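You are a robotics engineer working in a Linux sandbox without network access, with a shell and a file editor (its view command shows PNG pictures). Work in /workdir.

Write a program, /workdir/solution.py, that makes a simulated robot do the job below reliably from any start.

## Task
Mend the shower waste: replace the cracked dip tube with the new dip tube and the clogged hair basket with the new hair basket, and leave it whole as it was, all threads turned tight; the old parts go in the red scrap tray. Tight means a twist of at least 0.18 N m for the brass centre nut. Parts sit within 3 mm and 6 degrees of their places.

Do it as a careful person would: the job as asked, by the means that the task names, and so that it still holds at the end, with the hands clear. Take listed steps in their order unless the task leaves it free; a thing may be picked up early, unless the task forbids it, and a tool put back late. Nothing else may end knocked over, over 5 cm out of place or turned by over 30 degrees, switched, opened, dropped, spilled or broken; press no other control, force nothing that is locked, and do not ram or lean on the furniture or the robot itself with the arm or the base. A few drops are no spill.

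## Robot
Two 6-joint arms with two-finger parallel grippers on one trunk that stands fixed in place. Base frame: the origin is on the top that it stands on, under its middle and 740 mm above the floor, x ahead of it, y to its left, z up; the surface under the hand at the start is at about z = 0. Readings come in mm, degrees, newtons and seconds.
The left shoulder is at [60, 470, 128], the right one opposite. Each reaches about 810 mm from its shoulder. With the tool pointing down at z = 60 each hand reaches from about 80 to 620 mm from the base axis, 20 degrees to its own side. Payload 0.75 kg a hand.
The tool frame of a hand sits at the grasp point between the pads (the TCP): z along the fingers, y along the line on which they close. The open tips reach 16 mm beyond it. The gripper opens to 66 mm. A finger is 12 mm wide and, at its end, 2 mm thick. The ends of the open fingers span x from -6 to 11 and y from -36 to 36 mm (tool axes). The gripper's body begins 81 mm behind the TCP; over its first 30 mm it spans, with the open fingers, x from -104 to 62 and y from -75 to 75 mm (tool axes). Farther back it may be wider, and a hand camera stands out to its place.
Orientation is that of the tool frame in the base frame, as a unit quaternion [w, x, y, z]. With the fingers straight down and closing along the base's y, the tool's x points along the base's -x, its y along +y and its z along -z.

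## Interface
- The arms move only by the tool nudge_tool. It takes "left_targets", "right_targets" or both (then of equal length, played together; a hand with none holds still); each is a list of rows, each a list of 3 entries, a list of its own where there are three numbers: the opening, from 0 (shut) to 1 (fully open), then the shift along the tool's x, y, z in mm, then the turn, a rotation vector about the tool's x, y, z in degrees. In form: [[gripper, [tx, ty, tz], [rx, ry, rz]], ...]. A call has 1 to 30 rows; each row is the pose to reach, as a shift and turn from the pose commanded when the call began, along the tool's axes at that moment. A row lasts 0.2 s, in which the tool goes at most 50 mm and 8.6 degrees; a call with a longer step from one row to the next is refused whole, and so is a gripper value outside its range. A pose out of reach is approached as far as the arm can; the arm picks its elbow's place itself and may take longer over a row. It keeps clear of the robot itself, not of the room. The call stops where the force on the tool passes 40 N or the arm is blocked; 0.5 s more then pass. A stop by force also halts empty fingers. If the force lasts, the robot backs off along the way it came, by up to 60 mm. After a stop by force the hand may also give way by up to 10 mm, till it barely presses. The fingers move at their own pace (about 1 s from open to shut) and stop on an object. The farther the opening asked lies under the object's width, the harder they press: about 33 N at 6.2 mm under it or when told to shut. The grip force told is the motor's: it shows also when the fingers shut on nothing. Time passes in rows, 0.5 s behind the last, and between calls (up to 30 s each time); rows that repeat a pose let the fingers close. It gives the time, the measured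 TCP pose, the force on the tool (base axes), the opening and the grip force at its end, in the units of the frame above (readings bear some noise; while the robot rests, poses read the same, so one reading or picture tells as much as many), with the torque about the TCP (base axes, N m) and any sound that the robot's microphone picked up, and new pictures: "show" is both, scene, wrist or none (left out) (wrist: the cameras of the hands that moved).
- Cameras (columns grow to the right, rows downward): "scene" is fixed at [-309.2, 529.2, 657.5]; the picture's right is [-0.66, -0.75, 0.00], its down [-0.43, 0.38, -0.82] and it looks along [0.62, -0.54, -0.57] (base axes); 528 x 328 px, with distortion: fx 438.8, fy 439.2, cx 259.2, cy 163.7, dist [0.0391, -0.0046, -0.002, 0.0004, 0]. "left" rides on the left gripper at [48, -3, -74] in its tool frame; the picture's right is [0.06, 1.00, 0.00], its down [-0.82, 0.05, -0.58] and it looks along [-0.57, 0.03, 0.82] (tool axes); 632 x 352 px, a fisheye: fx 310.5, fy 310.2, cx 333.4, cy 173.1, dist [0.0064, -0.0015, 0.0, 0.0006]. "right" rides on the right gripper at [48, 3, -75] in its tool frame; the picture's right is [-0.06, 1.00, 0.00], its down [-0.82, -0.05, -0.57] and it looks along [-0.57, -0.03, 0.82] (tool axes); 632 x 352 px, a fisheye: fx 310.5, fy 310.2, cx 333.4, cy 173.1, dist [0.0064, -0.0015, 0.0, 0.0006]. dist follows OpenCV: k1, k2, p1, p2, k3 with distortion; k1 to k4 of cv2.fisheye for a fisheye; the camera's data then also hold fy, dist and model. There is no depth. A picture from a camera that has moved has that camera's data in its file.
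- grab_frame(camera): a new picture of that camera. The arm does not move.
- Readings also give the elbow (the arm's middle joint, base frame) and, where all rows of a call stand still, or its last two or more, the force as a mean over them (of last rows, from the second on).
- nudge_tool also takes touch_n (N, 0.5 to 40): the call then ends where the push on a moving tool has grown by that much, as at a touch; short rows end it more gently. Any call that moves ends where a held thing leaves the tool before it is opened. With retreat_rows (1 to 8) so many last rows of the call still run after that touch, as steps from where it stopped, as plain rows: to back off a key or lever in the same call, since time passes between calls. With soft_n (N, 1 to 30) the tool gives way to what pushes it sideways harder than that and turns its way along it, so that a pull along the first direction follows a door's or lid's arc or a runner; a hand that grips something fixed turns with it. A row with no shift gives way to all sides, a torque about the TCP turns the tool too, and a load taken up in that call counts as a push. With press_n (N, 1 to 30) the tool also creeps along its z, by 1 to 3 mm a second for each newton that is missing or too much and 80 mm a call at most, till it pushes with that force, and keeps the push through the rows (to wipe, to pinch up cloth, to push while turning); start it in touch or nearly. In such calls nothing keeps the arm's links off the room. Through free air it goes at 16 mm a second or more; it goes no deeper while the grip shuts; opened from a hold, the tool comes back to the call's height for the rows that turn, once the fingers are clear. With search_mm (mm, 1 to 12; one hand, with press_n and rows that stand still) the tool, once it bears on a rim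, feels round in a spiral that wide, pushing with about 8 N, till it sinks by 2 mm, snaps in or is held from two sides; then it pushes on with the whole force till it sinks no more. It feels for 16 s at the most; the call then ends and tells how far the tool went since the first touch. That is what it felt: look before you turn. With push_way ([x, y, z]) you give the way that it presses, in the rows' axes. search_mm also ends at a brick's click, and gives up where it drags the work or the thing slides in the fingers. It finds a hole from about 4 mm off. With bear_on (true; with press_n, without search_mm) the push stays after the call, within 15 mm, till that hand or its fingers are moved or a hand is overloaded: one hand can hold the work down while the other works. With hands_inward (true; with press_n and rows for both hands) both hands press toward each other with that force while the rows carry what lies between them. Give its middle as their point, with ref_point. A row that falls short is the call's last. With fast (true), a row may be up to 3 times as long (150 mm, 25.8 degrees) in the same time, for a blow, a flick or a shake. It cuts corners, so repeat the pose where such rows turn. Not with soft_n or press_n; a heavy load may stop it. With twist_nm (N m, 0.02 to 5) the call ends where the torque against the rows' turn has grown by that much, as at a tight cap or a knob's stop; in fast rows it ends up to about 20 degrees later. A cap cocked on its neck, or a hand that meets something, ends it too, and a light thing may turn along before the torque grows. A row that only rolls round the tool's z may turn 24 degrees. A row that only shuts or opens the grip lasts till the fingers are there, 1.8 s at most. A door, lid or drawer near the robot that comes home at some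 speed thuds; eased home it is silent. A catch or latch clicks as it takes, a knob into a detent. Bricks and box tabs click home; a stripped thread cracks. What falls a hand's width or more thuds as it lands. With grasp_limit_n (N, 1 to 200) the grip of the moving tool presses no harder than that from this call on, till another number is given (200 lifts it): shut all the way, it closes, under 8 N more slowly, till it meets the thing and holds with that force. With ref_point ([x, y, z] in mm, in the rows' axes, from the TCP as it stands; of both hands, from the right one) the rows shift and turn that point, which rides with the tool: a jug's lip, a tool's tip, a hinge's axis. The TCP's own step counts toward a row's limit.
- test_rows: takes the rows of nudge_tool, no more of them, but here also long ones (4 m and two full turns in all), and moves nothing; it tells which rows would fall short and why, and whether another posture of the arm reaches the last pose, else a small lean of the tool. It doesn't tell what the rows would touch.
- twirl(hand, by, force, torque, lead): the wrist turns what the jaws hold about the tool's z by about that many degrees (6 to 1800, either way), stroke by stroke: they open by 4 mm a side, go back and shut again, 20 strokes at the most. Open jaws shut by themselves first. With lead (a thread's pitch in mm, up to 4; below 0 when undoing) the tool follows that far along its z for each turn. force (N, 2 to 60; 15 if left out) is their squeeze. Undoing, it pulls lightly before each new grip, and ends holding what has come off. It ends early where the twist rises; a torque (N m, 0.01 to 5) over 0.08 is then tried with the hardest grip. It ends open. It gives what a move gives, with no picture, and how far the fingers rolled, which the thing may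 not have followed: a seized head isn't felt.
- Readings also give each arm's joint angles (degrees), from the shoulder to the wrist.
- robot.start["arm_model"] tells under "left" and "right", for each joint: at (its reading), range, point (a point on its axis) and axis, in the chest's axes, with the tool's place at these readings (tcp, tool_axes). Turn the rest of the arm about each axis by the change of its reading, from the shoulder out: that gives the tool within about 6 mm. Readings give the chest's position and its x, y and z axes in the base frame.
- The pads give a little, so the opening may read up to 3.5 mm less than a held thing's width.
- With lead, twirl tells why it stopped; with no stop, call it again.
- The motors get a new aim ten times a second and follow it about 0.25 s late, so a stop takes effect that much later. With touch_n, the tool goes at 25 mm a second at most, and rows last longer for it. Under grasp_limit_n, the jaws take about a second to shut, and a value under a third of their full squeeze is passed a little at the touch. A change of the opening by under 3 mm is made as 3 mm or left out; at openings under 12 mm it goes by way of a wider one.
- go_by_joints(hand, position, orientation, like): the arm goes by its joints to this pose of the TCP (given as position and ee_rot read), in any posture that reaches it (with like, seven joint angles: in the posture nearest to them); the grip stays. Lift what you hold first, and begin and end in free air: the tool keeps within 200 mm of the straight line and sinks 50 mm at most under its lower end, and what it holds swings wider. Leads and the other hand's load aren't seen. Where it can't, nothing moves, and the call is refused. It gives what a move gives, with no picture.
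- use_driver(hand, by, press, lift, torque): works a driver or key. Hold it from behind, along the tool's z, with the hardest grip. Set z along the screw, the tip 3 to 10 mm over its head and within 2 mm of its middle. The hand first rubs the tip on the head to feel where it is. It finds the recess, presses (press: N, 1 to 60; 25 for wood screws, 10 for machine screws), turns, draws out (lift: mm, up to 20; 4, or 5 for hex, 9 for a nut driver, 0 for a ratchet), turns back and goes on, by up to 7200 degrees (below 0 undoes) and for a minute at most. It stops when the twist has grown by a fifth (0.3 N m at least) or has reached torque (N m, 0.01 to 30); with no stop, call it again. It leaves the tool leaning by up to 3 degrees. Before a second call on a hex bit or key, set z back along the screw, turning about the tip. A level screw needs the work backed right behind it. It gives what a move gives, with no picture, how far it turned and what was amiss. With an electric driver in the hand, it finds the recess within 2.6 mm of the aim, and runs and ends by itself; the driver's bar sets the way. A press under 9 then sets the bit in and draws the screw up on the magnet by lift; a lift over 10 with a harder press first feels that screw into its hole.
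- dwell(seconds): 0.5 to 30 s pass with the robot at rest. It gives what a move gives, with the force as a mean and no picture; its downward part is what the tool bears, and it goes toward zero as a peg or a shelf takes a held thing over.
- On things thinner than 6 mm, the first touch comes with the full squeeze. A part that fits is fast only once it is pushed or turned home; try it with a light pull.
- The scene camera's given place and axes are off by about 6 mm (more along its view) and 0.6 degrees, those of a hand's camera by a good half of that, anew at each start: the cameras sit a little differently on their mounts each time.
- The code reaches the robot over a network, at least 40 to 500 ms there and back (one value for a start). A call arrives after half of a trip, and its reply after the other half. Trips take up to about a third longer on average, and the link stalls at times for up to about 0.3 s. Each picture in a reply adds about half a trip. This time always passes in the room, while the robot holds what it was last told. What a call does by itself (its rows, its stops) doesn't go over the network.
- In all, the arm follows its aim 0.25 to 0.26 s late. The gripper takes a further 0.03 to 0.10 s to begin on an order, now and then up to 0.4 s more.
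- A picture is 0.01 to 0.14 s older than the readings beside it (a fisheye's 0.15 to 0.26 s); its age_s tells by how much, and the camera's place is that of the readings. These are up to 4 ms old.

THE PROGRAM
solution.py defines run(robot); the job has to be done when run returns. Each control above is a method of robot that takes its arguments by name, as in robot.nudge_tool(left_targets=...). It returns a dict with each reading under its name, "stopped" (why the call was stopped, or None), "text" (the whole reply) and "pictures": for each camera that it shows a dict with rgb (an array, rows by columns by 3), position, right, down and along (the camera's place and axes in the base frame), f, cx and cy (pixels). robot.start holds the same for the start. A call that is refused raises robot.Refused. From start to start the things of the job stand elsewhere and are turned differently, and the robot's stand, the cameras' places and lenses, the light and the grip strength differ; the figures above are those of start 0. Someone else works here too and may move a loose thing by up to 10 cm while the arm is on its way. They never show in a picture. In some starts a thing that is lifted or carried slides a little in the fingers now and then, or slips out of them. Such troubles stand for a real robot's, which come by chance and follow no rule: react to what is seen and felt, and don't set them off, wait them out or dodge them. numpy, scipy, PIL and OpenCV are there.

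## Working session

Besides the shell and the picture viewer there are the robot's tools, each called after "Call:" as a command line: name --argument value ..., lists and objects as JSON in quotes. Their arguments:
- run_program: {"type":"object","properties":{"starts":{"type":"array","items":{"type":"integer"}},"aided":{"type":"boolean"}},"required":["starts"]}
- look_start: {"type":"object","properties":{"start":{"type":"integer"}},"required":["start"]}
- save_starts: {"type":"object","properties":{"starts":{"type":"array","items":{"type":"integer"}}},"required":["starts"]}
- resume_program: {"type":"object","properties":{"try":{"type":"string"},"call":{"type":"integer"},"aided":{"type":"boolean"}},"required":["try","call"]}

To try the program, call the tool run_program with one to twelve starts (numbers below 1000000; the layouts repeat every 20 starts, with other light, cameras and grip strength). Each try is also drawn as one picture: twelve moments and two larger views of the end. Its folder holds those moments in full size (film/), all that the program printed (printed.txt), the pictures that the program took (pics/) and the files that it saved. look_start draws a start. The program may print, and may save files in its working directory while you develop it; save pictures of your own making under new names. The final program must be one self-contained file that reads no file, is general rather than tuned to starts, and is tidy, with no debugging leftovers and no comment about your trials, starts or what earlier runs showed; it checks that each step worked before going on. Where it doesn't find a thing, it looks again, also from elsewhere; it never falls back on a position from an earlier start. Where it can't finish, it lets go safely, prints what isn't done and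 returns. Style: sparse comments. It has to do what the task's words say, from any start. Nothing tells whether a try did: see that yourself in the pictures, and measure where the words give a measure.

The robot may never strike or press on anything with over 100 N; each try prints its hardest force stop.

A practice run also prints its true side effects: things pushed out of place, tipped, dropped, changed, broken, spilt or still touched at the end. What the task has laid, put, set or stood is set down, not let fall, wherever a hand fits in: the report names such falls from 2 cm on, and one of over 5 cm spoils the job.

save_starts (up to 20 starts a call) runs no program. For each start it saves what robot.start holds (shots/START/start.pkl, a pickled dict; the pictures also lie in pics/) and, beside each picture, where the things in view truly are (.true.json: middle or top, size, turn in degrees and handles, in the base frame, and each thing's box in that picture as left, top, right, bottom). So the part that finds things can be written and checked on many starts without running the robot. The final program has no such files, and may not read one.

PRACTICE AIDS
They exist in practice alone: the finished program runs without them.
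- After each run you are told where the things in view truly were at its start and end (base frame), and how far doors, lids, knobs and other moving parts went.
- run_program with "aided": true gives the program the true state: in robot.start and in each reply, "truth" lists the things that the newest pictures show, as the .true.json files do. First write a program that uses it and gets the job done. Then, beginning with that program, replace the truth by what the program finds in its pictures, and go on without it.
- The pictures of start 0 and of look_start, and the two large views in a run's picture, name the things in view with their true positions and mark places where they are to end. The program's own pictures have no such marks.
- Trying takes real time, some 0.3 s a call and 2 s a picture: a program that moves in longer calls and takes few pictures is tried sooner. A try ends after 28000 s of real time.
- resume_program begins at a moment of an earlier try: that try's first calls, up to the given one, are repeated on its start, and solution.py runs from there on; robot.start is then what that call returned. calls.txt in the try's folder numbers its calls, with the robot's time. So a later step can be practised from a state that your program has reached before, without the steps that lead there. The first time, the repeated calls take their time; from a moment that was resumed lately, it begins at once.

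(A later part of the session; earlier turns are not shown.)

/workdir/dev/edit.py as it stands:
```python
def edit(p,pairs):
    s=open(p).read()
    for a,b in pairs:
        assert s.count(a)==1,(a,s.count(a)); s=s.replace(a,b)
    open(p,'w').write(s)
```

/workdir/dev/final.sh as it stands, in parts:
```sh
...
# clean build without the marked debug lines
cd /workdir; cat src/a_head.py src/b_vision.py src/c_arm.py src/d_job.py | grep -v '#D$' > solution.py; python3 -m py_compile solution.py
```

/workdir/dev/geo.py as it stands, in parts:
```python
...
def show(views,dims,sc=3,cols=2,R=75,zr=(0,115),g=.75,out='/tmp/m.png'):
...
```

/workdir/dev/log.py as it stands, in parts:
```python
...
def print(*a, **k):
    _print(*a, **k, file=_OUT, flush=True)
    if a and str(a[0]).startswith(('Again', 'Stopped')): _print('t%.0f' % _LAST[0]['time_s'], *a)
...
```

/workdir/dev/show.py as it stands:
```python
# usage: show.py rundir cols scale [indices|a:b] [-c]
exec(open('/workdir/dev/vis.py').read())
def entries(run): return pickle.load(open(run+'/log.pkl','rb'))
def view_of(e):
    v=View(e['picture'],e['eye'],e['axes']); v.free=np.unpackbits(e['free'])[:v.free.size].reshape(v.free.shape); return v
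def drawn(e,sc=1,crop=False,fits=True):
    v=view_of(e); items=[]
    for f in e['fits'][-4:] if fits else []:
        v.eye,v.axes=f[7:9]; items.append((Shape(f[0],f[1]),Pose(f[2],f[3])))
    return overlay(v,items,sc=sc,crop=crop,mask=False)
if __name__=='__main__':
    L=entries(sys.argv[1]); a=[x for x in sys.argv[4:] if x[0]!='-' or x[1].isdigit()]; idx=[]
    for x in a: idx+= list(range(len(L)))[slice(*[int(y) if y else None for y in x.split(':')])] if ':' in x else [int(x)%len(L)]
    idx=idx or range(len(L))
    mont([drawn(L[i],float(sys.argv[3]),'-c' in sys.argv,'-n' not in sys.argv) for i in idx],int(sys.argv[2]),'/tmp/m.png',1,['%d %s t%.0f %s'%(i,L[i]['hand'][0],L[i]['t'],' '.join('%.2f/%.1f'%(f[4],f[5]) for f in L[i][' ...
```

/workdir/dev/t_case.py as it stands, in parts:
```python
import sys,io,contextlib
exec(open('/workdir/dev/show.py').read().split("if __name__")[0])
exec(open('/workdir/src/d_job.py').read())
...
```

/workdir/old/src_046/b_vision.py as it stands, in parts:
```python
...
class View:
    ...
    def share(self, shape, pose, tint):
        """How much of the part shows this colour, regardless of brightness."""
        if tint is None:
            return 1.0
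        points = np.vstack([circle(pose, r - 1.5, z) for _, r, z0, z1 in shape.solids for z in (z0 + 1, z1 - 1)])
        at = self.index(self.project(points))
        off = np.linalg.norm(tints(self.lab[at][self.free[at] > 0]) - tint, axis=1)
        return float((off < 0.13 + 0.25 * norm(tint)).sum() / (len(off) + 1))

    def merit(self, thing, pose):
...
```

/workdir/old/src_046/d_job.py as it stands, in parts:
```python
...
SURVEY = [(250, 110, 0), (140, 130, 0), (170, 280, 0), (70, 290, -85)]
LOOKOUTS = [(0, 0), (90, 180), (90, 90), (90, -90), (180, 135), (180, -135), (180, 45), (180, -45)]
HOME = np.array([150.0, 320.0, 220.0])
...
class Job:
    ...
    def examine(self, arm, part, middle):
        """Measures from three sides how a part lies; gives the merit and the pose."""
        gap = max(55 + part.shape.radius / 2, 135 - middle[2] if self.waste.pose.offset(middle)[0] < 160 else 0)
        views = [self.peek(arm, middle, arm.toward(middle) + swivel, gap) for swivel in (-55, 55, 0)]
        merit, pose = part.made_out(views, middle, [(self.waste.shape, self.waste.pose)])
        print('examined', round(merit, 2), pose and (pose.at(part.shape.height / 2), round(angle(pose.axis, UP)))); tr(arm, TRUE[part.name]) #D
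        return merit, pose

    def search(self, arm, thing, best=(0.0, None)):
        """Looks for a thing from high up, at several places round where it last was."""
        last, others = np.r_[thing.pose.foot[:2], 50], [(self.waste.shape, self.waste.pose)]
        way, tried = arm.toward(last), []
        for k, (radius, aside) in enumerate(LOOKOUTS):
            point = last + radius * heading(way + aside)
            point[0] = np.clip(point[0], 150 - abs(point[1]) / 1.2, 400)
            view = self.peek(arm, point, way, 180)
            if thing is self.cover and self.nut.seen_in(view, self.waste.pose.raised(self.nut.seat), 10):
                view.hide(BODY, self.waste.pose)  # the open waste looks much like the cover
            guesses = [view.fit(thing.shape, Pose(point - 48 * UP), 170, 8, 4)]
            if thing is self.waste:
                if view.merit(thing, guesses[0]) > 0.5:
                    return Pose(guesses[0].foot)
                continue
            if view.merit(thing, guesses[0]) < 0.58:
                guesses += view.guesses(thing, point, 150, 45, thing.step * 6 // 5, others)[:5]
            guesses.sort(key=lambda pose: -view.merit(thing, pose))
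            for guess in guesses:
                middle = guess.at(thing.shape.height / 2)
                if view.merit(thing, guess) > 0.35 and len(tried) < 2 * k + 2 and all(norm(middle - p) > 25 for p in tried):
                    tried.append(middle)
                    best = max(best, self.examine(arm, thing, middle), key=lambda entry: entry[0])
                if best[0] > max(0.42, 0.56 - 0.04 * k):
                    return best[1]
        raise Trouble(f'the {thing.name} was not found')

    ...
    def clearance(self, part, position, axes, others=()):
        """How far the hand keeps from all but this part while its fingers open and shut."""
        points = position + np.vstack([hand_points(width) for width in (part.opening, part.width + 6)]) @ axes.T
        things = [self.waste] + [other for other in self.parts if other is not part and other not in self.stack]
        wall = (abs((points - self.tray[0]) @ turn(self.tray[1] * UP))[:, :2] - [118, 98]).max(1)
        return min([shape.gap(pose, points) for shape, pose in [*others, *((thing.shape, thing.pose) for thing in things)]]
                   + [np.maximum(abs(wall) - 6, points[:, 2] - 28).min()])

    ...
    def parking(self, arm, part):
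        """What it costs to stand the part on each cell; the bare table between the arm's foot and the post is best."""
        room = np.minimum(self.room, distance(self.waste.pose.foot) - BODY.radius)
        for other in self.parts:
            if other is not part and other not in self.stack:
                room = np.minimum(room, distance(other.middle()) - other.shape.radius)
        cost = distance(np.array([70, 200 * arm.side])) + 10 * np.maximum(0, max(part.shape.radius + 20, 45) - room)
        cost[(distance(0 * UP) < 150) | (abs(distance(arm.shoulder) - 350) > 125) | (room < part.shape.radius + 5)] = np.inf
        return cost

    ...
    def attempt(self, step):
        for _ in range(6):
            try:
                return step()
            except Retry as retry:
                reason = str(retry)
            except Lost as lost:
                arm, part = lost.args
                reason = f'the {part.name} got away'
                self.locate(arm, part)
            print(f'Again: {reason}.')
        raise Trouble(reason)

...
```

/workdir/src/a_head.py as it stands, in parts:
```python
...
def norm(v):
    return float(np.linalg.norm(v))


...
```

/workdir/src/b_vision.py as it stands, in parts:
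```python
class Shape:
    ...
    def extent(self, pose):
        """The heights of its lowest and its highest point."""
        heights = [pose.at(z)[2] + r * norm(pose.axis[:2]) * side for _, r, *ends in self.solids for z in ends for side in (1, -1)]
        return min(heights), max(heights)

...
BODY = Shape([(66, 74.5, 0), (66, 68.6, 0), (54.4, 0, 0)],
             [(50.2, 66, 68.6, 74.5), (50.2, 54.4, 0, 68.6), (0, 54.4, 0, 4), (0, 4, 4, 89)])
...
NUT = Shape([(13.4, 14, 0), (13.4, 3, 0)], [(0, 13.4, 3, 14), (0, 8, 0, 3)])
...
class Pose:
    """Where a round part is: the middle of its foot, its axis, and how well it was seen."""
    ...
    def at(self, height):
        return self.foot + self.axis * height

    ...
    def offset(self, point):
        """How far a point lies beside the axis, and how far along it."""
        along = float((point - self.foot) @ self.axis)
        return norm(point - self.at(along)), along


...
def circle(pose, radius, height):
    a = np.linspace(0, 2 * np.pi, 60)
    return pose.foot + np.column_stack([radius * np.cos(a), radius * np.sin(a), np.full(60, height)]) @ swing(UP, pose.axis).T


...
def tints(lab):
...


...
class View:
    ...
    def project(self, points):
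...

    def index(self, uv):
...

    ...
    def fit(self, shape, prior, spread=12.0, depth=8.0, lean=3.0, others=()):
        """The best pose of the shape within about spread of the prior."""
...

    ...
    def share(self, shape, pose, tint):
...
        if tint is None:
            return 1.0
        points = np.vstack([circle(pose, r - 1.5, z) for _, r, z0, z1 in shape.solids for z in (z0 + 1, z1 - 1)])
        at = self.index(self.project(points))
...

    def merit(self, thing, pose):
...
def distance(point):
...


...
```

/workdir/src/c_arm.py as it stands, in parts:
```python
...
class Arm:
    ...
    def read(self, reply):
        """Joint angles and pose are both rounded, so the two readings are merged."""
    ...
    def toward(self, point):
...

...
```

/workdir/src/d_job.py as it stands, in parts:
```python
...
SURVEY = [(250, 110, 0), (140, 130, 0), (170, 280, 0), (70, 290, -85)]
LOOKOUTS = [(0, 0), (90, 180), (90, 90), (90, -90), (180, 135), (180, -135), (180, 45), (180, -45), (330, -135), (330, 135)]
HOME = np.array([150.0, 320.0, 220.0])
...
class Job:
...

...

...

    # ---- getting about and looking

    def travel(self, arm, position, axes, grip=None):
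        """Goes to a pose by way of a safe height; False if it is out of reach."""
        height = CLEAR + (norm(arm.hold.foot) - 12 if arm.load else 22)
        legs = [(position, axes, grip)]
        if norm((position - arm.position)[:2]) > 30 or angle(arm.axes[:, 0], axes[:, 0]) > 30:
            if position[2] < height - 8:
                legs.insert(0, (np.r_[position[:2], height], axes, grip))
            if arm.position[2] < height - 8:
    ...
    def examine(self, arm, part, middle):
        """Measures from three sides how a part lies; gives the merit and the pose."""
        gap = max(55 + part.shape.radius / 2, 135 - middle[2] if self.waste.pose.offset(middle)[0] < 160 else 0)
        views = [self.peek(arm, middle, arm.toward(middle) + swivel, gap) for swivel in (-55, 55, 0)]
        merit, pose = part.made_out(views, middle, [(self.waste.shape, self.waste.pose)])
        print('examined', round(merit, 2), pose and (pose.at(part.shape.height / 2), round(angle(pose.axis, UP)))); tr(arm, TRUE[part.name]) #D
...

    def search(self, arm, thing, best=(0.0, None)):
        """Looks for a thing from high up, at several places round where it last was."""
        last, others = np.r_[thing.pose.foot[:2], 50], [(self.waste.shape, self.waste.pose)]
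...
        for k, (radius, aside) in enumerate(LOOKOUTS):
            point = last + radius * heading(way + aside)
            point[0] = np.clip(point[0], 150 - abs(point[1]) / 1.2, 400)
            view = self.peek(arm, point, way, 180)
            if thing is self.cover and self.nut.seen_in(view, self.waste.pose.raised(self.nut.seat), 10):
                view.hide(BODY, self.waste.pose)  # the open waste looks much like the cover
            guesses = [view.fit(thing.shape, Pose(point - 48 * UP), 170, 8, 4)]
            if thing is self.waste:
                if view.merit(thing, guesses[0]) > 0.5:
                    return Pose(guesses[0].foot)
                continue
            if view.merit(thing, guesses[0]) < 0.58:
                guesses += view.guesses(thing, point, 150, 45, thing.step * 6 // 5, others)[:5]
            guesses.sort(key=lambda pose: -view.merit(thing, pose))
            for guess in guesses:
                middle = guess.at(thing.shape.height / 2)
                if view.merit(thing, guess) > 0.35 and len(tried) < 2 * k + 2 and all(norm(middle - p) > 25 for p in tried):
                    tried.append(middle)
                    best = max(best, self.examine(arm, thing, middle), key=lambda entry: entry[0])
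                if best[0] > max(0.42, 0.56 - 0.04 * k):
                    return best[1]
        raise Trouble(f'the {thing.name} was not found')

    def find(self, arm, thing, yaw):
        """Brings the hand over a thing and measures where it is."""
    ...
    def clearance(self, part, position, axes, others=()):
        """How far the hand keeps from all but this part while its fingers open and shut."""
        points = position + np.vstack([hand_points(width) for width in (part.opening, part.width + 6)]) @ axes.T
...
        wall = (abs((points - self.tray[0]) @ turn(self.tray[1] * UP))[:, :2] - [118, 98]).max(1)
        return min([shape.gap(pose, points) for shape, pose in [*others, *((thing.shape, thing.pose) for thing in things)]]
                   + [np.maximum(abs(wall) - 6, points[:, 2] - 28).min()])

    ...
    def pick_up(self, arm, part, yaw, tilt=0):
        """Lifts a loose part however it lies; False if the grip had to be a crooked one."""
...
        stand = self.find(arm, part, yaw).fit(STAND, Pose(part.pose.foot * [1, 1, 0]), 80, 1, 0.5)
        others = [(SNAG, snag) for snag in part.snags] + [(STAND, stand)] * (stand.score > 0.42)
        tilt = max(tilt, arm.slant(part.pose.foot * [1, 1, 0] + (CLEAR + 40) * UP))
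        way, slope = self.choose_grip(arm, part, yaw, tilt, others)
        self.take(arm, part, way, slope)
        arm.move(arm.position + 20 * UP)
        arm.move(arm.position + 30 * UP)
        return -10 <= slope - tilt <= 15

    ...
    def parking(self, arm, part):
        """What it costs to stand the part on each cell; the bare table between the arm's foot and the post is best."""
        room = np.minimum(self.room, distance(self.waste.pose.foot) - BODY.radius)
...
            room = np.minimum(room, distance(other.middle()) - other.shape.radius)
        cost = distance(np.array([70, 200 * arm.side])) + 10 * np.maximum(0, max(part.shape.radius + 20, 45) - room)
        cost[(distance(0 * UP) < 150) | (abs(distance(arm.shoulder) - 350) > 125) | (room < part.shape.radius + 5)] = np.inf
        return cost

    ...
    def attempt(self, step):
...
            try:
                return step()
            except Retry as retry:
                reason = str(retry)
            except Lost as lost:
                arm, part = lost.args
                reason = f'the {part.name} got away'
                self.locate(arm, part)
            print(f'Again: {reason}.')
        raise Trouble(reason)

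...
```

```bash
cd /workdir; python3 - <<'E'
exec(open('dev/edit.py').read())
edit('src/b_vision.py',[('''        """How much of the part shows this colour, regardless of brightness."""''','''        """How much of the part shows this colour, regardless of brightness; glare counts little against it."""'''),
('''        off = np.linalg.norm(tints(self.lab[at][self.free[at] > 0]) - tint, axis=1)
        return float((off < 0.13 + 0.25 * norm(tint)).sum() / (len(off) + 1))
''','''        lab = self.lab[at][self.free[at] > 0]
        match = np.linalg.norm(tints(lab) - tint, axis=1) < 0.13 + 0.25 * norm(tint)
        return float(match.sum() / (np.where(match | (lab[:, 0] < 88), 1, 0.3).sum() + 1))
''')])
edit('src/d_job.py',[('''    # ---- getting about and looking
''','''    def loose(self, but):
        return [part for part in self.parts if part is not but and part not in self.stack]

    def could_lie(self, part, pose):
        """False for a pose in mid-air or in the place of another part."""
        middle, radius = pose.at(part.shape.height / 2), part.shape.radius
        highest = 100 if self.waste.pose.offset(middle)[0] < BODY.radius + radius else 55
        return part.shape.extent(pose)[0] < highest and all(
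            norm(middle - other.middle()) > min(radius, other.shape.radius) - 22 for other in self.loose(part))

    # ---- getting about and looking
'''),
('''#D
        return merit, pose
''','''#D
        return (merit, pose) if pose and self.could_lie(part, pose) else (0.0, None)
'''),
('''        way, tried = arm.toward(last), []
''','''        way, tried = arm.toward(last), [best[1].at(thing.shape.height / 2)] if best[1] else []
'''),
('''        things = [self.waste] + [other for other in self.parts if other is not part and other not in self.stack]
''','''        things = [self.waste] + self.loose(part)
'''),
('''        for other in self.parts:
            if other is not part and other not in self.stack:
                room = np.minimum(room, distance(other.middle()) - other.shape.radius)
''','''        for other in self.loose(part):
            room = np.minimum(room, distance(other.middle()) - other.shape.radius)
'''),
('''        stand = self.find(arm, part, yaw).fit(''','''        if len(part.misses) % 4 == 3:
            part.pose = self.search(arm, part, (0.5, part.pose))
        stand = self.find(arm, part, yaw).fit('''),
('''        for _ in range(6):
            try:''','''        for _ in range(8):
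            try:'''),
("(180, 45), (180, -45)]","(180, 45), (180, -45), (330, -135), (330, 135)]"),
])
E
cat > /tmp/t.py <<'E'
exec(open('/workdir/dev/show.py').read().split("if __name__")[0])
for r,i,foot in (('046_start65',102,[151.6,-12.5,76.5]),('046_start75',101,[285,6,84]),('046_start64',94,[330.6,-60.4,75.3])):
    v=view_of(entries('runs/'+r)[i]); p=v.fit(NUT,Pose(foot),10,5,3)
    pts=np.vstack([circle(p, r - 1.5, z) for _, r, z0, z1 in NUT.solids for z in (z0 + 1, z1 - 1)]); lab=v.lab[v.index(v.project(pts))]
    m=np.linalg.norm(tints(lab)-(0.05,0.52),axis=1)<0.26
    print(r,p.foot,round(p.score,2),'share',round(v.share(NUT,p,(0.05,0.52)),2),'old',m.mean().round(2),'L of rest',np.percentile(lab[~m,0],[10,25,50,75,90]), 'tint',np.median(tints(lab[~m]),0))
E
python3 /tmp/t.py
```

```text
046_start65 [151.57 -12.85  77.28] 0.68 share 0.21 old 0.1 L of rest [81.29 91.78 98.18 98.99 99.34] tint [-0.    0.05]
046_start75 [277.52   7.48  85.51] 0.64 share 0.47 old 0.46 L of rest [25.04 49.33 85.34 86.63 87.4 ] tint [-0.09  0.24]
046_start64 [330.55 -60.47  75.39] 0.79 share 0.73 old 0.72 L of rest [30.44 31.39 32.96 34.31 35.22] tint [-0.25  0.54]
```

```bash
cd /workdir && ls src dev old runs | head -150 && wc -l src/*.py && cat dev/final.sh
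```

```text
dev:
b.sh
base.py
cam.py
cases.pkl
crop.py
drops.pkl
drops.py
e1.py
e10.py
e11.py
e12.py
e13.py
e14.py
e15.py
e16.py
e17.py
e18.py
e19.py
e2.py
e20.py
e21.py
e22.py
e23.py
e3.py
e4.py
e5.py
e6.py
e7.py
e8.py
e9.py
edit.py
final.sh
fing.py
geo.py
ins.py
kin.py
lastpics.py
log.py
ls.py
mk.sh
mkcases.py
mkdrops.py
mont.py
nasty.py
show.py
slip.py
t_any.py
t_boss.py
t_case.py
t_ground.py
t_nut.py
t_room.py
t_room2.py
tipped.pkl
vis.py

old:
final_043.py
src_038
src_041
src_042
src_043
src_046

runs:
002_start0
003_start0
004_start0
005_start0
006_start0
007_start0
008_start0
009_start0
009_start7
010_start0
011_start0
012_start0
012_start2
012_start3
012_start7
013_start0
014_start0
015_start0
016_start0
017_start0
018_start0
019_start0
020_start0
021_start0
022_start0
023_start0
024_start0
025_start0
026_start0
027_start1
027_start10
027_start12
027_start14
027_start17
027_start19
027_start2
027_start4
027_start5
027_start8
028_start0
029_start0
030_start0
031_start0
032_start0
033_start0
034_start0
035_start0
035_start1
035_start2
035_start3
035_start4
035_start5
035_start6
035_start7
036_start4
037_start0
037_start10
037_start2
037_start3
037_start4
037_start5
037_start8
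037_start9
038_start1
038_start11
038_start12
038_start13
038_start14
038_start15
038_start16
038_start17
038_start18
038_start6
038_start7
038_start8
039_start20
039_start21
039_start23
039_start24
039_start25
039_start27
039_start29
039_start30
040_start19
   63 src/a_head.py
  379 src/b_vision.py
  236 src/c_arm.py
  753 src/d_job.py
 1431 total
#!/bin/bash
# clean build without the marked debug lines
cd /workdir; cat src/a_head.py src/b_vision.py src/c_arm.py src/d_job.py | grep -v '#D$' > solution.py; python3 -m py_compile solution.py
```

```bash
cd /workdir && cat src/a_head.py src/b_vision.py
```

```text
"""Mends a shower waste: takes it apart, swaps the dip tube and the hair basket, and builds it up again.

All parts are round, so they are found by fitting their circular edges to the hand cameras' pictures.
The arms first calibrate themselves on the waste. The nearer one works the cover and the nut, and the other holds
the body down while the cover is pulled off. The right one clears away the old parts and the left one brings the new.
"""
from contextlib import suppress
from functools import lru_cache

import cv2
import numpy as np
from scipy.optimize import least_squares
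from scipy.spatial.transform import Rotation

UP = np.array([0.0, 0.0, 1.0])


def unit(v):
    v = np.asarray(v, float)
    return v / np.linalg.norm(v)


def norm(v):
    return float(np.linalg.norm(v))


def angle(a, b):
    return float(np.degrees(np.arccos(np.clip(unit(a) @ unit(b), -1, 1))))


def turn(vector):
    return Rotation.from_rotvec(vector, degrees=True).as_matrix()


def turn_of(matrix):
    return Rotation.from_matrix(matrix).as_rotvec(degrees=True)


def swing(a, b):
    """The least rotation that takes direction a to b."""
    c = np.cross(a, b)
    return turn(unit(c if norm(c) > 1e-9 else [1, 0, 0]) * angle(a, b))


def frame(z, y):
    z = unit(z)
    y = unit(y - z * (y @ z))
    return np.column_stack([np.cross(y, z), y, z])


def heading(degrees):
    return np.array([np.cos(np.radians(degrees)), np.sin(np.radians(degrees)), 0.0])


def bearing(v):
    return float(np.degrees(np.arctan2(v[1], v[0])))


def down(yaw, tilt=0.0):
    """Fingers down, the hand camera looking toward the given bearing; tilt swings the tips that way."""
    return turn(-tilt * heading(yaw + 90)) @ frame(-UP, heading(yaw + 90))


class Shape:
    """A round part: edges (radius, height, +1 if lighter inside, -1 if outside, else 0), solids (r0, r1, z0, z1)
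    and further rims (radius, height) that show when it is tipped."""

    def __init__(self, edges, solids, rims=(), walls=False):
        self.edges, self.solids, self.rims, self.walls = edges, solids, rims, walls
        self.radius = max(s[1] for s in solids)
        self.height = max(s[3] for s in solids)

    def carrying(self, other, z, seen=True):
        edges = [(r, h + z, s) for r, h, s in other.edges] if seen else []
        return Shape(self.edges + edges, self.solids + [(a, b, c + z, d + z) for a, b, c, d in other.solids])

    def all_round(self):
        return Shape([(r, z, 0) for r, z, *_ in (*self.edges, *self.rims)], self.solids, walls=True)

    def extent(self, pose):
        """The heights of its lowest and its highest point."""
        heights = [pose.at(z)[2] + r * norm(pose.axis[:2]) * side for _, r, *ends in self.solids for z in ends for side in (1, -1)]
        return min(heights), max(heights)

    def gap(self, pose, points):
        q = (points - pose.foot) @ swing(UP, pose.axis)
        r, z = np.hypot(q[:, 0], q[:, 1]), q[:, 2]
        return min(np.max([r0 - r, r - r1, z0 - z, z - z1], axis=0).min() for r0, r1, z0, z1 in self.solids)


BODY = Shape([(66, 74.5, 0), (66, 68.6, 0), (54.4, 0, 0)],
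             [(50.2, 66, 68.6, 74.5), (50.2, 54.4, 0, 68.6), (0, 54.4, 0, 4), (0, 4, 4, 89)])
TUBE = Shape([(49.5, 37, 1), (24, 48, 1), (20.3, 48, -1)], [(20.3, 49.5, 34, 37), (20.3, 24, 0, 48)],
             [(49.5, 34), (24, 0), (20.3, 0)])
BASKET = Shape([(24.5, 30, 0), (16.7, 30, -1), (8, 30, 1), (4.3, 30, -1), (18.9, 0, 0)],
               [(16.7, 24.5, 21, 30), (16.7, 18.9, 0, 21), (4.3, 8, 0, 30)], [(24.5, 21)])
OLD_BASKET = Shape([(24.5, 30, 0), (16.7, 30, -1), (24.5, 21, 0)], [(0, 24.5, 21, 30), (0, 18.9, 0, 21)], [(18.9, 0), (8, 30)])
NUT = Shape([(13.4, 14, 0), (13.4, 3, 0)], [(0, 13.4, 3, 14), (0, 8, 0, 3)])
BOSS = Shape([(8, 0, 0)], NUT.solids)
COVER = Shape([(58, 27.1, 0), (58, 7.7, 0), (10.8, 45.3, 0)],
              [(0, 58, 25.8, 27.1), (0, 30, 27, 30), (0, 58, 7.7, 9), (0, 48, 0, 7.7), (0, 10.8, 27, 45.3)])
SHUT = BODY.carrying(COVER, 67)
STAND = Shape([(32, 38, 0), (24.4, 38, -1), (32, 4, 0)], [(24.4, 32, 0, 38)])
SNAG = Shape([], [(0, 8, -40, 3)])

CELL = 4
CELLS = np.dstack(np.mgrid[-160:600:CELL, -600:600:CELL]).astype(float)


class Pose:
    """Where a round part is: the middle of its foot, its axis, and how well it was seen."""

    def __init__(self, foot, axis=UP, score=0.0, seen=0.0):
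        self.foot, self.axis, self.score, self.seen = np.array(foot, float), unit(axis), score, seen
        self.tipped = angle(axis, UP) > 6

    def at(self, height):
        return self.foot + self.axis * height

    def raised(self, height):
        return Pose(self.at(height), self.axis)

    def offset(self, point):
        """How far a point lies beside the axis, and how far along it."""
        along = float((point - self.foot) @ self.axis)
        return norm(point - self.at(along)), along


def leaning(yaw, lean):
    return Pose(0 * UP, -down(yaw, lean)[:, 2])


def hidden(points, eye, shape, pose, margin=-0.3):
    """Which points the shape's solids hide from the eye."""
    axes = swing(UP, pose.axis)
    p, e = (points - pose.foot) @ axes, (eye - pose.foot) @ axes
    d = e - p
    dz = np.where(abs(d[:, 2]) < 1e-6, 1e-6, d[:, 2])
    nearest = -(p[:, :2] * d[:, :2]).sum(1) / np.maximum((d[:, :2] ** 2).sum(1), 1e-9)
    out = np.zeros(len(p), bool)
    for r0, r1, z0, z1 in shape.solids:
        t = np.clip(np.sort([(z0 - margin - p[:, 2]) / dz, (z1 + margin - p[:, 2]) / dz], axis=0), 0, 1)
        r = [np.linalg.norm(p[:, :2] + d[:, :2] * k[:, None], axis=1) for k in (t[0], t[1], np.clip(nearest, *t))]
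        out |= (t[1] > t[0]) & (r[2] < r1 + margin) & (np.maximum(r[0], r[1]) > r0 - margin)
    return out


def circle(pose, radius, height):
    a = np.linspace(0, 2 * np.pi, 60)
    return pose.foot + np.column_stack([radius * np.cos(a), radius * np.sin(a), np.full(60, height)]) @ swing(UP, pose.axis).T


def tiles(spread):
    """Covers a wide area with squares: their middles and how far each reaches."""
    n = max(0, int(np.ceil((spread - 30) / 50)))
    middles = np.mgrid[-n:n + 1, -n:n + 1, 0:1].reshape(3, -1).T * 50.0
    return [(middle, 26 if n else spread) for middle in middles if norm(middle) < spread + 30]


def tints(lab):
    return lab[..., 1:] / (lab[..., :1] + 16)


def sample(image, uv):
    flat = uv.reshape(-1, uv.shape[-2], 2).astype(np.float32)
    out = cv2.remap(image, flat[..., 0], flat[..., 1], cv2.INTER_LINEAR, borderMode=cv2.BORDER_REPLICATE)
    return out.reshape(uv.shape[:-1] + image.shape[2:])


class View:
    """A picture of a hand camera, taken from eye; the columns of axes are its right, down and forward."""

    def __init__(self, picture, eye, axes):
        self.rgb, self.eye, self.axes = picture['rgb'], eye, axes
        self.focal = np.array([picture['f'], picture['fy']])
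        self.middle = np.array([picture['cx'], picture['cy']])
        self.dist = picture['dist']
        self.free = np.ones(self.rgb.shape[:2], np.uint8)
        self.free[:3] = self.free[-3:] = self.free[:, :3] = self.free[:, -3:] = 0
        lab = cv2.cvtColor(self.rgb.astype(np.float32) / 255, cv2.COLOR_RGB2Lab)
        self.lab = np.dstack([cv2.GaussianBlur(lab[..., k], (0, 0), s) for k, s in enumerate((0.7, 1.0, 1.0))])

    def pixels(self, q):
        r = np.maximum(np.hypot(q[..., 0], q[..., 1]), 1e-9)
        t = np.minimum(np.arctan2(r, q[..., 2]), 1.5)
        k, t2 = self.dist, t * t
        bent = t * (1 + t2 * (k[0] + t2 * (k[1] + t2 * (k[2] + t2 * k[3]))))
        return q[..., :2] * (bent / r)[..., None] * self.focal + self.middle

    def project(self, points):
        return self.pixels((points - self.eye) @ self.axes)

    def index(self, uv):
        h, w = self.free.shape
        return np.clip(uv[..., 1] + 0.5, 0, h - 1).astype(int), np.clip(uv[..., 0] + 0.5, 0, w - 1).astype(int)

    def block(self, outline):
        cv2.fillPoly(self.free, [np.round(self.project(outline)).astype(np.int32)], 0)

    def hide(self, shape, pose):
        rims = np.vstack([circle(pose, r + 2, z) for _, r, *heights in shape.solids for z in heights])
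        cv2.fillConvexPoly(self.free, cv2.convexHull(np.round(self.project(rims)).astype(np.int32)), 0)

    @lru_cache(maxsize=2)
    def edge_maps(self, blur):
        """Edge strength for 16 directions: either way, and getting darker along the direction."""
        gx, gy = (cv2.Sobel(self.lab, cv2.CV_32F, k, 1 - k, scale=0.25) for k in (1, 0))
        total = (gx * gx + gy * gy).sum(2) + 1e-3
        disc = cv2.getStructuringElement(cv2.MORPH_ELLIPSE, (2 * blur + 1, 2 * blur + 1))
        maps = np.zeros((32,) + self.free.shape, np.uint8)
        for k in range(8):
            g = gx * float(np.cos(k * np.pi / 8)) + gy * float(np.sin(k * np.pi / 8))
            power = (g * g).sum(2)
            strength = (255 * power / (power + 16) * (power / total) ** 2).astype(np.uint8)
            for slot, part in ((k, strength), (16 + k, strength * (g[..., 0] < 0)), (24 + k, strength * (g[..., 0] > 0))):
                maps[slot] = np.where(self.free, cv2.GaussianBlur(cv2.dilate(part, disc), (0, 0), 0.5 * blur), 64)
            maps[8 + k] = maps[k]
        return maps

    def outline(self, shape, pose, others=(), pitch=3.0):
        """Unhidden points of the shape's edges in its own axes, with their normals in the picture and their signs."""
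        axes, scale = swing(UP, pose.axis), self.focal[0] / norm(pose.at(shape.height / 2) - self.eye)
        points, tangents, signs = [], [], []
        for r, z, sign in shape.edges:
            a = np.linspace(0, 2 * np.pi, int(np.clip(2 * np.pi * r * scale / pitch, 10, 450 / pitch)), endpoint=False)
            points.append(np.column_stack([r * np.cos(a), r * np.sin(a), np.full(len(a), z)]))
            tangents.append(np.column_stack([-np.sin(a), np.cos(a), 0 * a]))
            signs.append(np.full(len(a), sign))
        eye = (self.eye - pose.foot) @ axes
        for _, r, z0, z1 in shape.solids * shape.walls:
            z = np.arange(z0 + 1, z1, pitch / scale)
            for side in (1, -1):
                way = bearing(eye) + side * np.degrees(np.arccos(r / max(r, norm(eye[:2]))))
                points.append(r * heading(way) + z[:, None] * UP)
                tangents.append(np.tile(UP, (len(z), 1)))
                signs.append(np.zeros(len(z), int))
        points, tangents, signs = np.vstack(points), np.vstack(tangents), np.concatenate(signs)
        world = pose.foot + points @ axes.T
        keep = ~hidden(world, self.eye, shape, pose)
        for other, where in others:
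            keep &= ~hidden(world, self.eye, other, where, 1.5)
        t = self.project(world + 0.1 * tangents @ axes.T) - self.project(world)
        normals = np.column_stack([-t[:, 1], t[:, 0]]) / np.maximum(np.linalg.norm(t, axis=1), 1e-9)[:, None]
        return points[keep], normals[keep], signs[keep]

    def candidates(self, shape, pose, spread, depth, others=(), count=3):
        """The best matches of the outline on a grid of places round the pose."""
        points, normals, signs = self.outline(shape, pose, others, 7.0)
        if len(points) < 8:
            return []
        ray = pose.at(shape.height) - self.eye
        blur = 2 if spread * self.focal[0] / norm(ray) > 20 else 1
        step = norm(ray) / self.focal[0] * (blur + 1)
        n, m = int(np.ceil(spread / step)), int(np.ceil(depth / (step * norm(ray) / shape.radius / 1.5)))
        grid = np.mgrid[-n:n + 1, -n:n + 1, -m:m + 1].reshape(3, -1).T * [step, step, depth / max(m, 1)]
        shifts = grid * [1, 1, 0] + grid[:, 2:] * ray / max(abs(ray[2]), 0.5 * norm(ray))
        sector = np.round(np.arctan2(normals[:, 1], normals[:, 0]) / (np.pi / 8)).astype(int)
        slot = np.where(signs == 0, sector % 16, 16 + (sector + 8 * (signs < 0)) % 16)
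        q = ((pose.foot + points @ swing(UP, pose.axis).T - self.eye) @ self.axes).astype(np.float32)
        rows, cols = self.index(self.pixels(q + (shifts @ self.axes).astype(np.float32)[:, None]))
        scores = self.edge_maps(blur)[slot, rows, cols].mean(1)
        found = []
        for _ in range(count):
            k = scores.argmax()
            found.append(Pose(pose.foot + shifts[k], pose.axis, float(scores[k])))
            scores[(abs(grid - grid[k]) <= [1.5 * step, 1.5 * step, 1.01 * depth / max(m, 1)]).all(1)] = 0
        return found

    def snap(self, uv, normals, signs, span):
        """How far along its normal the likeliest edge lies from each point, and its strength from 0 to 1."""
        s = np.arange(-span - 1.5, span + 1.6, 0.5)
        lab = sample(self.lab, uv[:, None] + normals[:, None] * s[:, None])
        g, s = lab[:, 4:] - lab[:, :-4], s[2:-2]
        size = np.linalg.norm(g, axis=2) * (g[..., 0] * signs[:, None] <= 0)
        left, mid, right = size[:, :-2], size[:, 1:-1], size[:, 2:]
        worth = mid / (mid + 8) * (mid >= left) * (mid >= right) * np.exp(-0.5 * (s[1:-1] / span) ** 2)
        i, k = np.arange(len(uv)), worth.argmax(1)
        a, b, c = left[i, k], mid[i, k], right[i, k]
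        fine = 0.25 * (c - a) / np.maximum(2 * b - a - c, 1e-3)
        return s[1:-1][k] + np.clip(fine, -0.25, 0.25), b * b / (b * b + 9) * (worth[i, k] > 0)

    def refine(self, shape, pose, prior, lean, depth, others=(), spans=(5, 4, 3, 2.5, 2, 1.5, 1.5)):
        """Draws the outline onto the picture's edges; lean and depth tell how far the prior may be off."""
        foot, axis, half = pose.foot, pose.axis, shape.height
        for span in spans:
            points, normals, signs = self.outline(shape, Pose(foot, axis), others)
            total, axes = len(points), swing(UP, axis)
            arms = (points - UP * half) @ axes.T
            world = foot + axis * half + arms
            keep = self.free[self.index(self.project(world))] > 0
            if keep.sum() < 15:
                return Pose(foot, axis)
            arms, world, normals, signs = arms[keep], world[keep], normals[keep], signs[keep]
            uv = self.project(world)
            gap, strength = self.snap(uv, normals, signs, span)
            pull = np.column_stack([((self.project(world + 0.1 * e) - uv) * normals).sum(1) * 10 for e in np.eye(3)])
            jacobian = np.column_stack([pull, np.cross(arms, pull) @ axes[:, :2] * np.pi / 180])
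            stiff = np.array([1e-3, 1e-3, 4 / depth ** 2, 4 / lean ** 2, 4 / lean ** 2])
            back = np.r_[prior.at(half) - foot - axis * half, turn_of(swing(axis, prior.axis)) @ axes[:, :2]]
            x = np.zeros(5)
            for width in (span, span / 2, span / 3, span / 3):
                w = strength / (1 + ((gap - jacobian @ x) / width) ** 2) ** 2
                x = np.linalg.solve(jacobian.T @ (jacobian * w[:, None]) + np.diag(stiff), jacobian.T @ (w * gap) + stiff * back)
            top = foot + axis * half + x[:3]
            axis = turn(axes[:, :2] @ x[3:]) @ axis
            foot = top - axis * half
        hits = strength * np.exp(-0.5 * ((gap - jacobian @ x) / 0.7) ** 2)
        return Pose(foot, axis, float(hits.sum() / (len(hits) + 8)), len(hits) / total)

    def fit(self, shape, prior, spread=12.0, depth=8.0, lean=3.0, others=()):
        """The best pose of the shape within about spread of the prior."""
        found = [pose for shift, reach in tiles(spread)
                 for pose in self.candidates(shape, Pose(prior.foot + shift, prior.axis), reach, depth, others)]
        found = sorted(found, key=lambda p: -p.score)[:4 + int(spread / 50)] + [prior]
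        fits = [self.refine(shape, p, prior, lean, depth, others) for p in found]
        return max(fits, key=lambda p: p.score * min(1, p.seen / 0.4))

    def guesses(self, thing, middle, spread, depth, step, others):
        """Likely poses of a thing that may be tipped, the best first; its axis is tried every step degrees."""
        shape = thing.shape.all_round()
        axes = [turn(tilt * heading(way)) @ UP for tilt in range(0, thing.tumble + 1, step)
                for way in np.linspace(0, 360, max(1, round(360 * np.sin(np.radians(tilt)) / step)), endpoint=False)]
        found = [pose for shift, reach in tiles(spread) for axis in axes
                 for pose in self.candidates(shape, Pose(middle + shift - axis * shape.height / 2, axis), reach, depth, (), 1)]
        found = sorted((p for p in found if shape.extent(p)[0] > -15), key=lambda p: -p.score)[:500]
        found = sorted(found, key=lambda p: -p.score * self.share(shape, p, thing.tint) * self.bare(shape, p, others))[:16]
        fits = [self.refine(shape, p, p, 20, 15, others) for p in found]
        return sorted(fits, key=lambda p: -self.merit(thing, p) * self.bare(shape, p, others))

    def bare(self, shape, pose, others):
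        """Less than 1 where the others would hide most of the shape."""
        return min(1, 2 * len(self.outline(shape, pose, others, 7.0)[0]) / (len(self.outline(shape, pose, (), 7.0)[0]) + 1))

    def support(self, shape, pose):
        """Above 0 where the picture bears out the shape's edges as they are, below 0 where it does not."""
        points, normals, signs = self.outline(shape, pose)
        if not len(points):
            return 0.0
        gap, strength = self.snap(self.project(pose.foot + points @ swing(UP, pose.axis).T), normals, signs, 1.5)
        return float((strength * (abs(gap) < 1.2) - 0.16).sum())

    def share(self, shape, pose, tint):
        """How much of the part shows this colour, regardless of brightness; glare counts little against it."""
        if tint is None:
            return 1.0
        points = np.vstack([circle(pose, r - 1.5, z) for _, r, z0, z1 in shape.solids for z in (z0 + 1, z1 - 1)])
        at = self.index(self.project(points))
        lab = self.lab[at][self.free[at] > 0]
        match = np.linalg.norm(tints(lab) - tint, axis=1) < 0.13 + 0.25 * norm(tint)
        return float(match.sum() / (np.where(match | (lab[:, 0] < 88), 1, 0.3).sum() + 1))

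    def merit(self, thing, pose):
        return pose.score * min(1, pose.seen / 0.3) * min(1, self.share(thing.shape, pose, thing.tint) / 0.5)

    def ground(self, z):
        """The colours that the picture shows on a level plane, cell by cell, with weights that favour a steep view."""
        points = np.dstack([CELLS, np.full(CELLS.shape[:2], z)])
        at, rays = self.index(self.project(points)), points - self.eye
        rays /= np.linalg.norm(rays, axis=2)[..., None]
        return self.lab[at], self.free[at] * (rays[..., 2] < -0.4) * (rays @ self.axes[:, 2] > 0.55) * rays[..., 2] ** 6


def distance(point):
    return np.linalg.norm(CELLS - point[:2], axis=2)


def find_tray(views, last=None):
    """The red tray's middle and the bearing of its long side, or None."""
    votes, weights = np.zeros((2,) + CELLS.shape[:2], np.float32)
    for view in views:
        lab, weight = view.ground(14)
        red = (tints(lab)[..., 0] > 0.35) & (lab[..., 1] > 0.7 * lab[..., 2])
        weight *= red | (lab[..., 0] > 20)
        votes += weight * np.where(red, 1, -0.7)
        weights += weight
    votes /= np.maximum(weights, 1e-6)
    best, found = 300, None
    for way in np.arange(-90, 90, 3.0) + (last[1] if last else 0):
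        inside = (abs(np.mgrid[-40:41, -40:41].transpose(1, 2, 0) * CELL @ turn(way * UP)[:2, :2]) < [122, 102]).all(2)
        score = cv2.filter2D(votes, -1, inside.astype(np.float32), borderType=cv2.BORDER_CONSTANT)
        if last:
            score -= 0.5 * (distance(last[0]) + 2 * abs(way - last[1]))
        if score.max() > best:
            best, found = score.max(), (np.r_[CELLS.reshape(-1, 2)[score.argmax()], 4], way)
    return found


def find_room(views):
    """For each cell, how far the bare table top reaches round it; the top's colour is taken beside the robot's post."""
    labs, weights = (np.array(a) for a in zip(*(view.ground(0) for view in views)))
    weights *= labs[..., 0] > 18
    tint = tints(labs)
    top = np.median(tint[(weights > 0) & (abs(abs(CELLS) - [0, 210]) < [50, 120]).all(2)], axis=0)
    bare = (weights * np.where(np.linalg.norm(tint - top, axis=3) < 0.08, 1, -1)).sum(0) > 0
    bare = cv2.medianBlur(bare.astype(np.uint8), 5)
    return cv2.distanceTransform(np.pad(bare, 1), cv2.DIST_L2, 5)[1:-1, 1:-1] * CELL


FINGER = np.array([[-8.74, 0, -25], [-1.86, 0, 16.6], [8.63, 0, 16.6], [16.0, 6.6, -12]])
FINGER_SHADOW = np.array([[-19, -1, -75], [-10, -1, -25], [-2.8, -1, 17.6], [9.6, -1, 17.6], [17, 6, -10], [23, 12, -30],
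                          [27, 30, -38], [27, 70, -40], [-5, 70, -75]])


def finger_points(outline, width, side, steps):
    points = np.vstack([a + (b - a) * t[:, None] for a, b, t in zip(outline, outline[1:], steps)])
    return (points + [0, width / 2, 0]) * [1, side, 1]


def camera_mount(picture, position, axes, width):
    """The camera's place and axes in the tool frame, from the outline of the open fingers."""
    given = Rotation.from_matrix(np.column_stack([picture[k] for k in ('right', 'down', 'along')])).as_matrix()
    view = View(picture, (picture['position'] - position) @ axes, axes.T @ given)
    steps = [np.linspace(0, 0.95, 16), np.linspace(0.2, 0.8, 8), np.linspace(0.1, 1, 16)]
    ends = [np.vstack([finger_points(FINGER, width, s, [t + d for t in steps]) for s in (1, -1)]) for d in (0, 0.01)]
    q, ahead = ((p - view.eye) @ view.axes for p in ends)

    def seen(x, points=q):
        return view.pixels((points - x[:3]) @ turn(x[3:]))

    t = seen(np.zeros(6), ahead) - seen(np.zeros(6))
    normals = np.column_stack([t[:, 1], -t[:, 0]]) / np.linalg.norm(t, axis=1)[:, None] * np.repeat([1, -1], 40)[:, None]
    light = np.log(cv2.GaussianBlur(view.rgb.max(2).astype(np.float32), (0, 0), 0.7) + 10)
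    grid = np.mgrid[-7:7.1:0.7, -7:7.1:0.7, -21:21.1:1.5].reshape(3, -1).T
    uv = view.pixels(q - grid[:, None])
    contrast = np.clip(sample(light, uv + 2.5 * normals) - sample(light, uv - 2.5 * normals), -0.6, 0.6)
    x = np.r_[grid[contrast.mean(1).argmax()], 0, 0, 0]
    stiff = np.array([0.01, 0.01, 0.01, 3, 3, 3])
    for span in (5, 3, 2, 1.5, 1.5):
        uv = seen(x)
        gap, strength = view.snap(uv, normals, np.full(len(uv), -1), span)
        jacobian = np.column_stack([((seen(x + 0.01 * e) - uv) * normals).sum(1) * 100 for e in np.eye(6)])
        w = strength / (1 + (2 * gap / span) ** 2)
        x += np.linalg.solve(jacobian.T @ (jacobian * w[:, None]) + np.diag(stiff), jacobian.T @ (w * gap) - stiff * x)
    return view.eye + view.axes @ x[:3], view.axes @ turn(x[3:])


def mask_fingers(view, position, axes, width):
    steps = [np.linspace(0, 1, 6)] * len(FINGER_SHADOW)
    for side in (1, -1):
        view.block(position + finger_points(FINGER_SHADOW, width, side, steps) @ axes.T)
```

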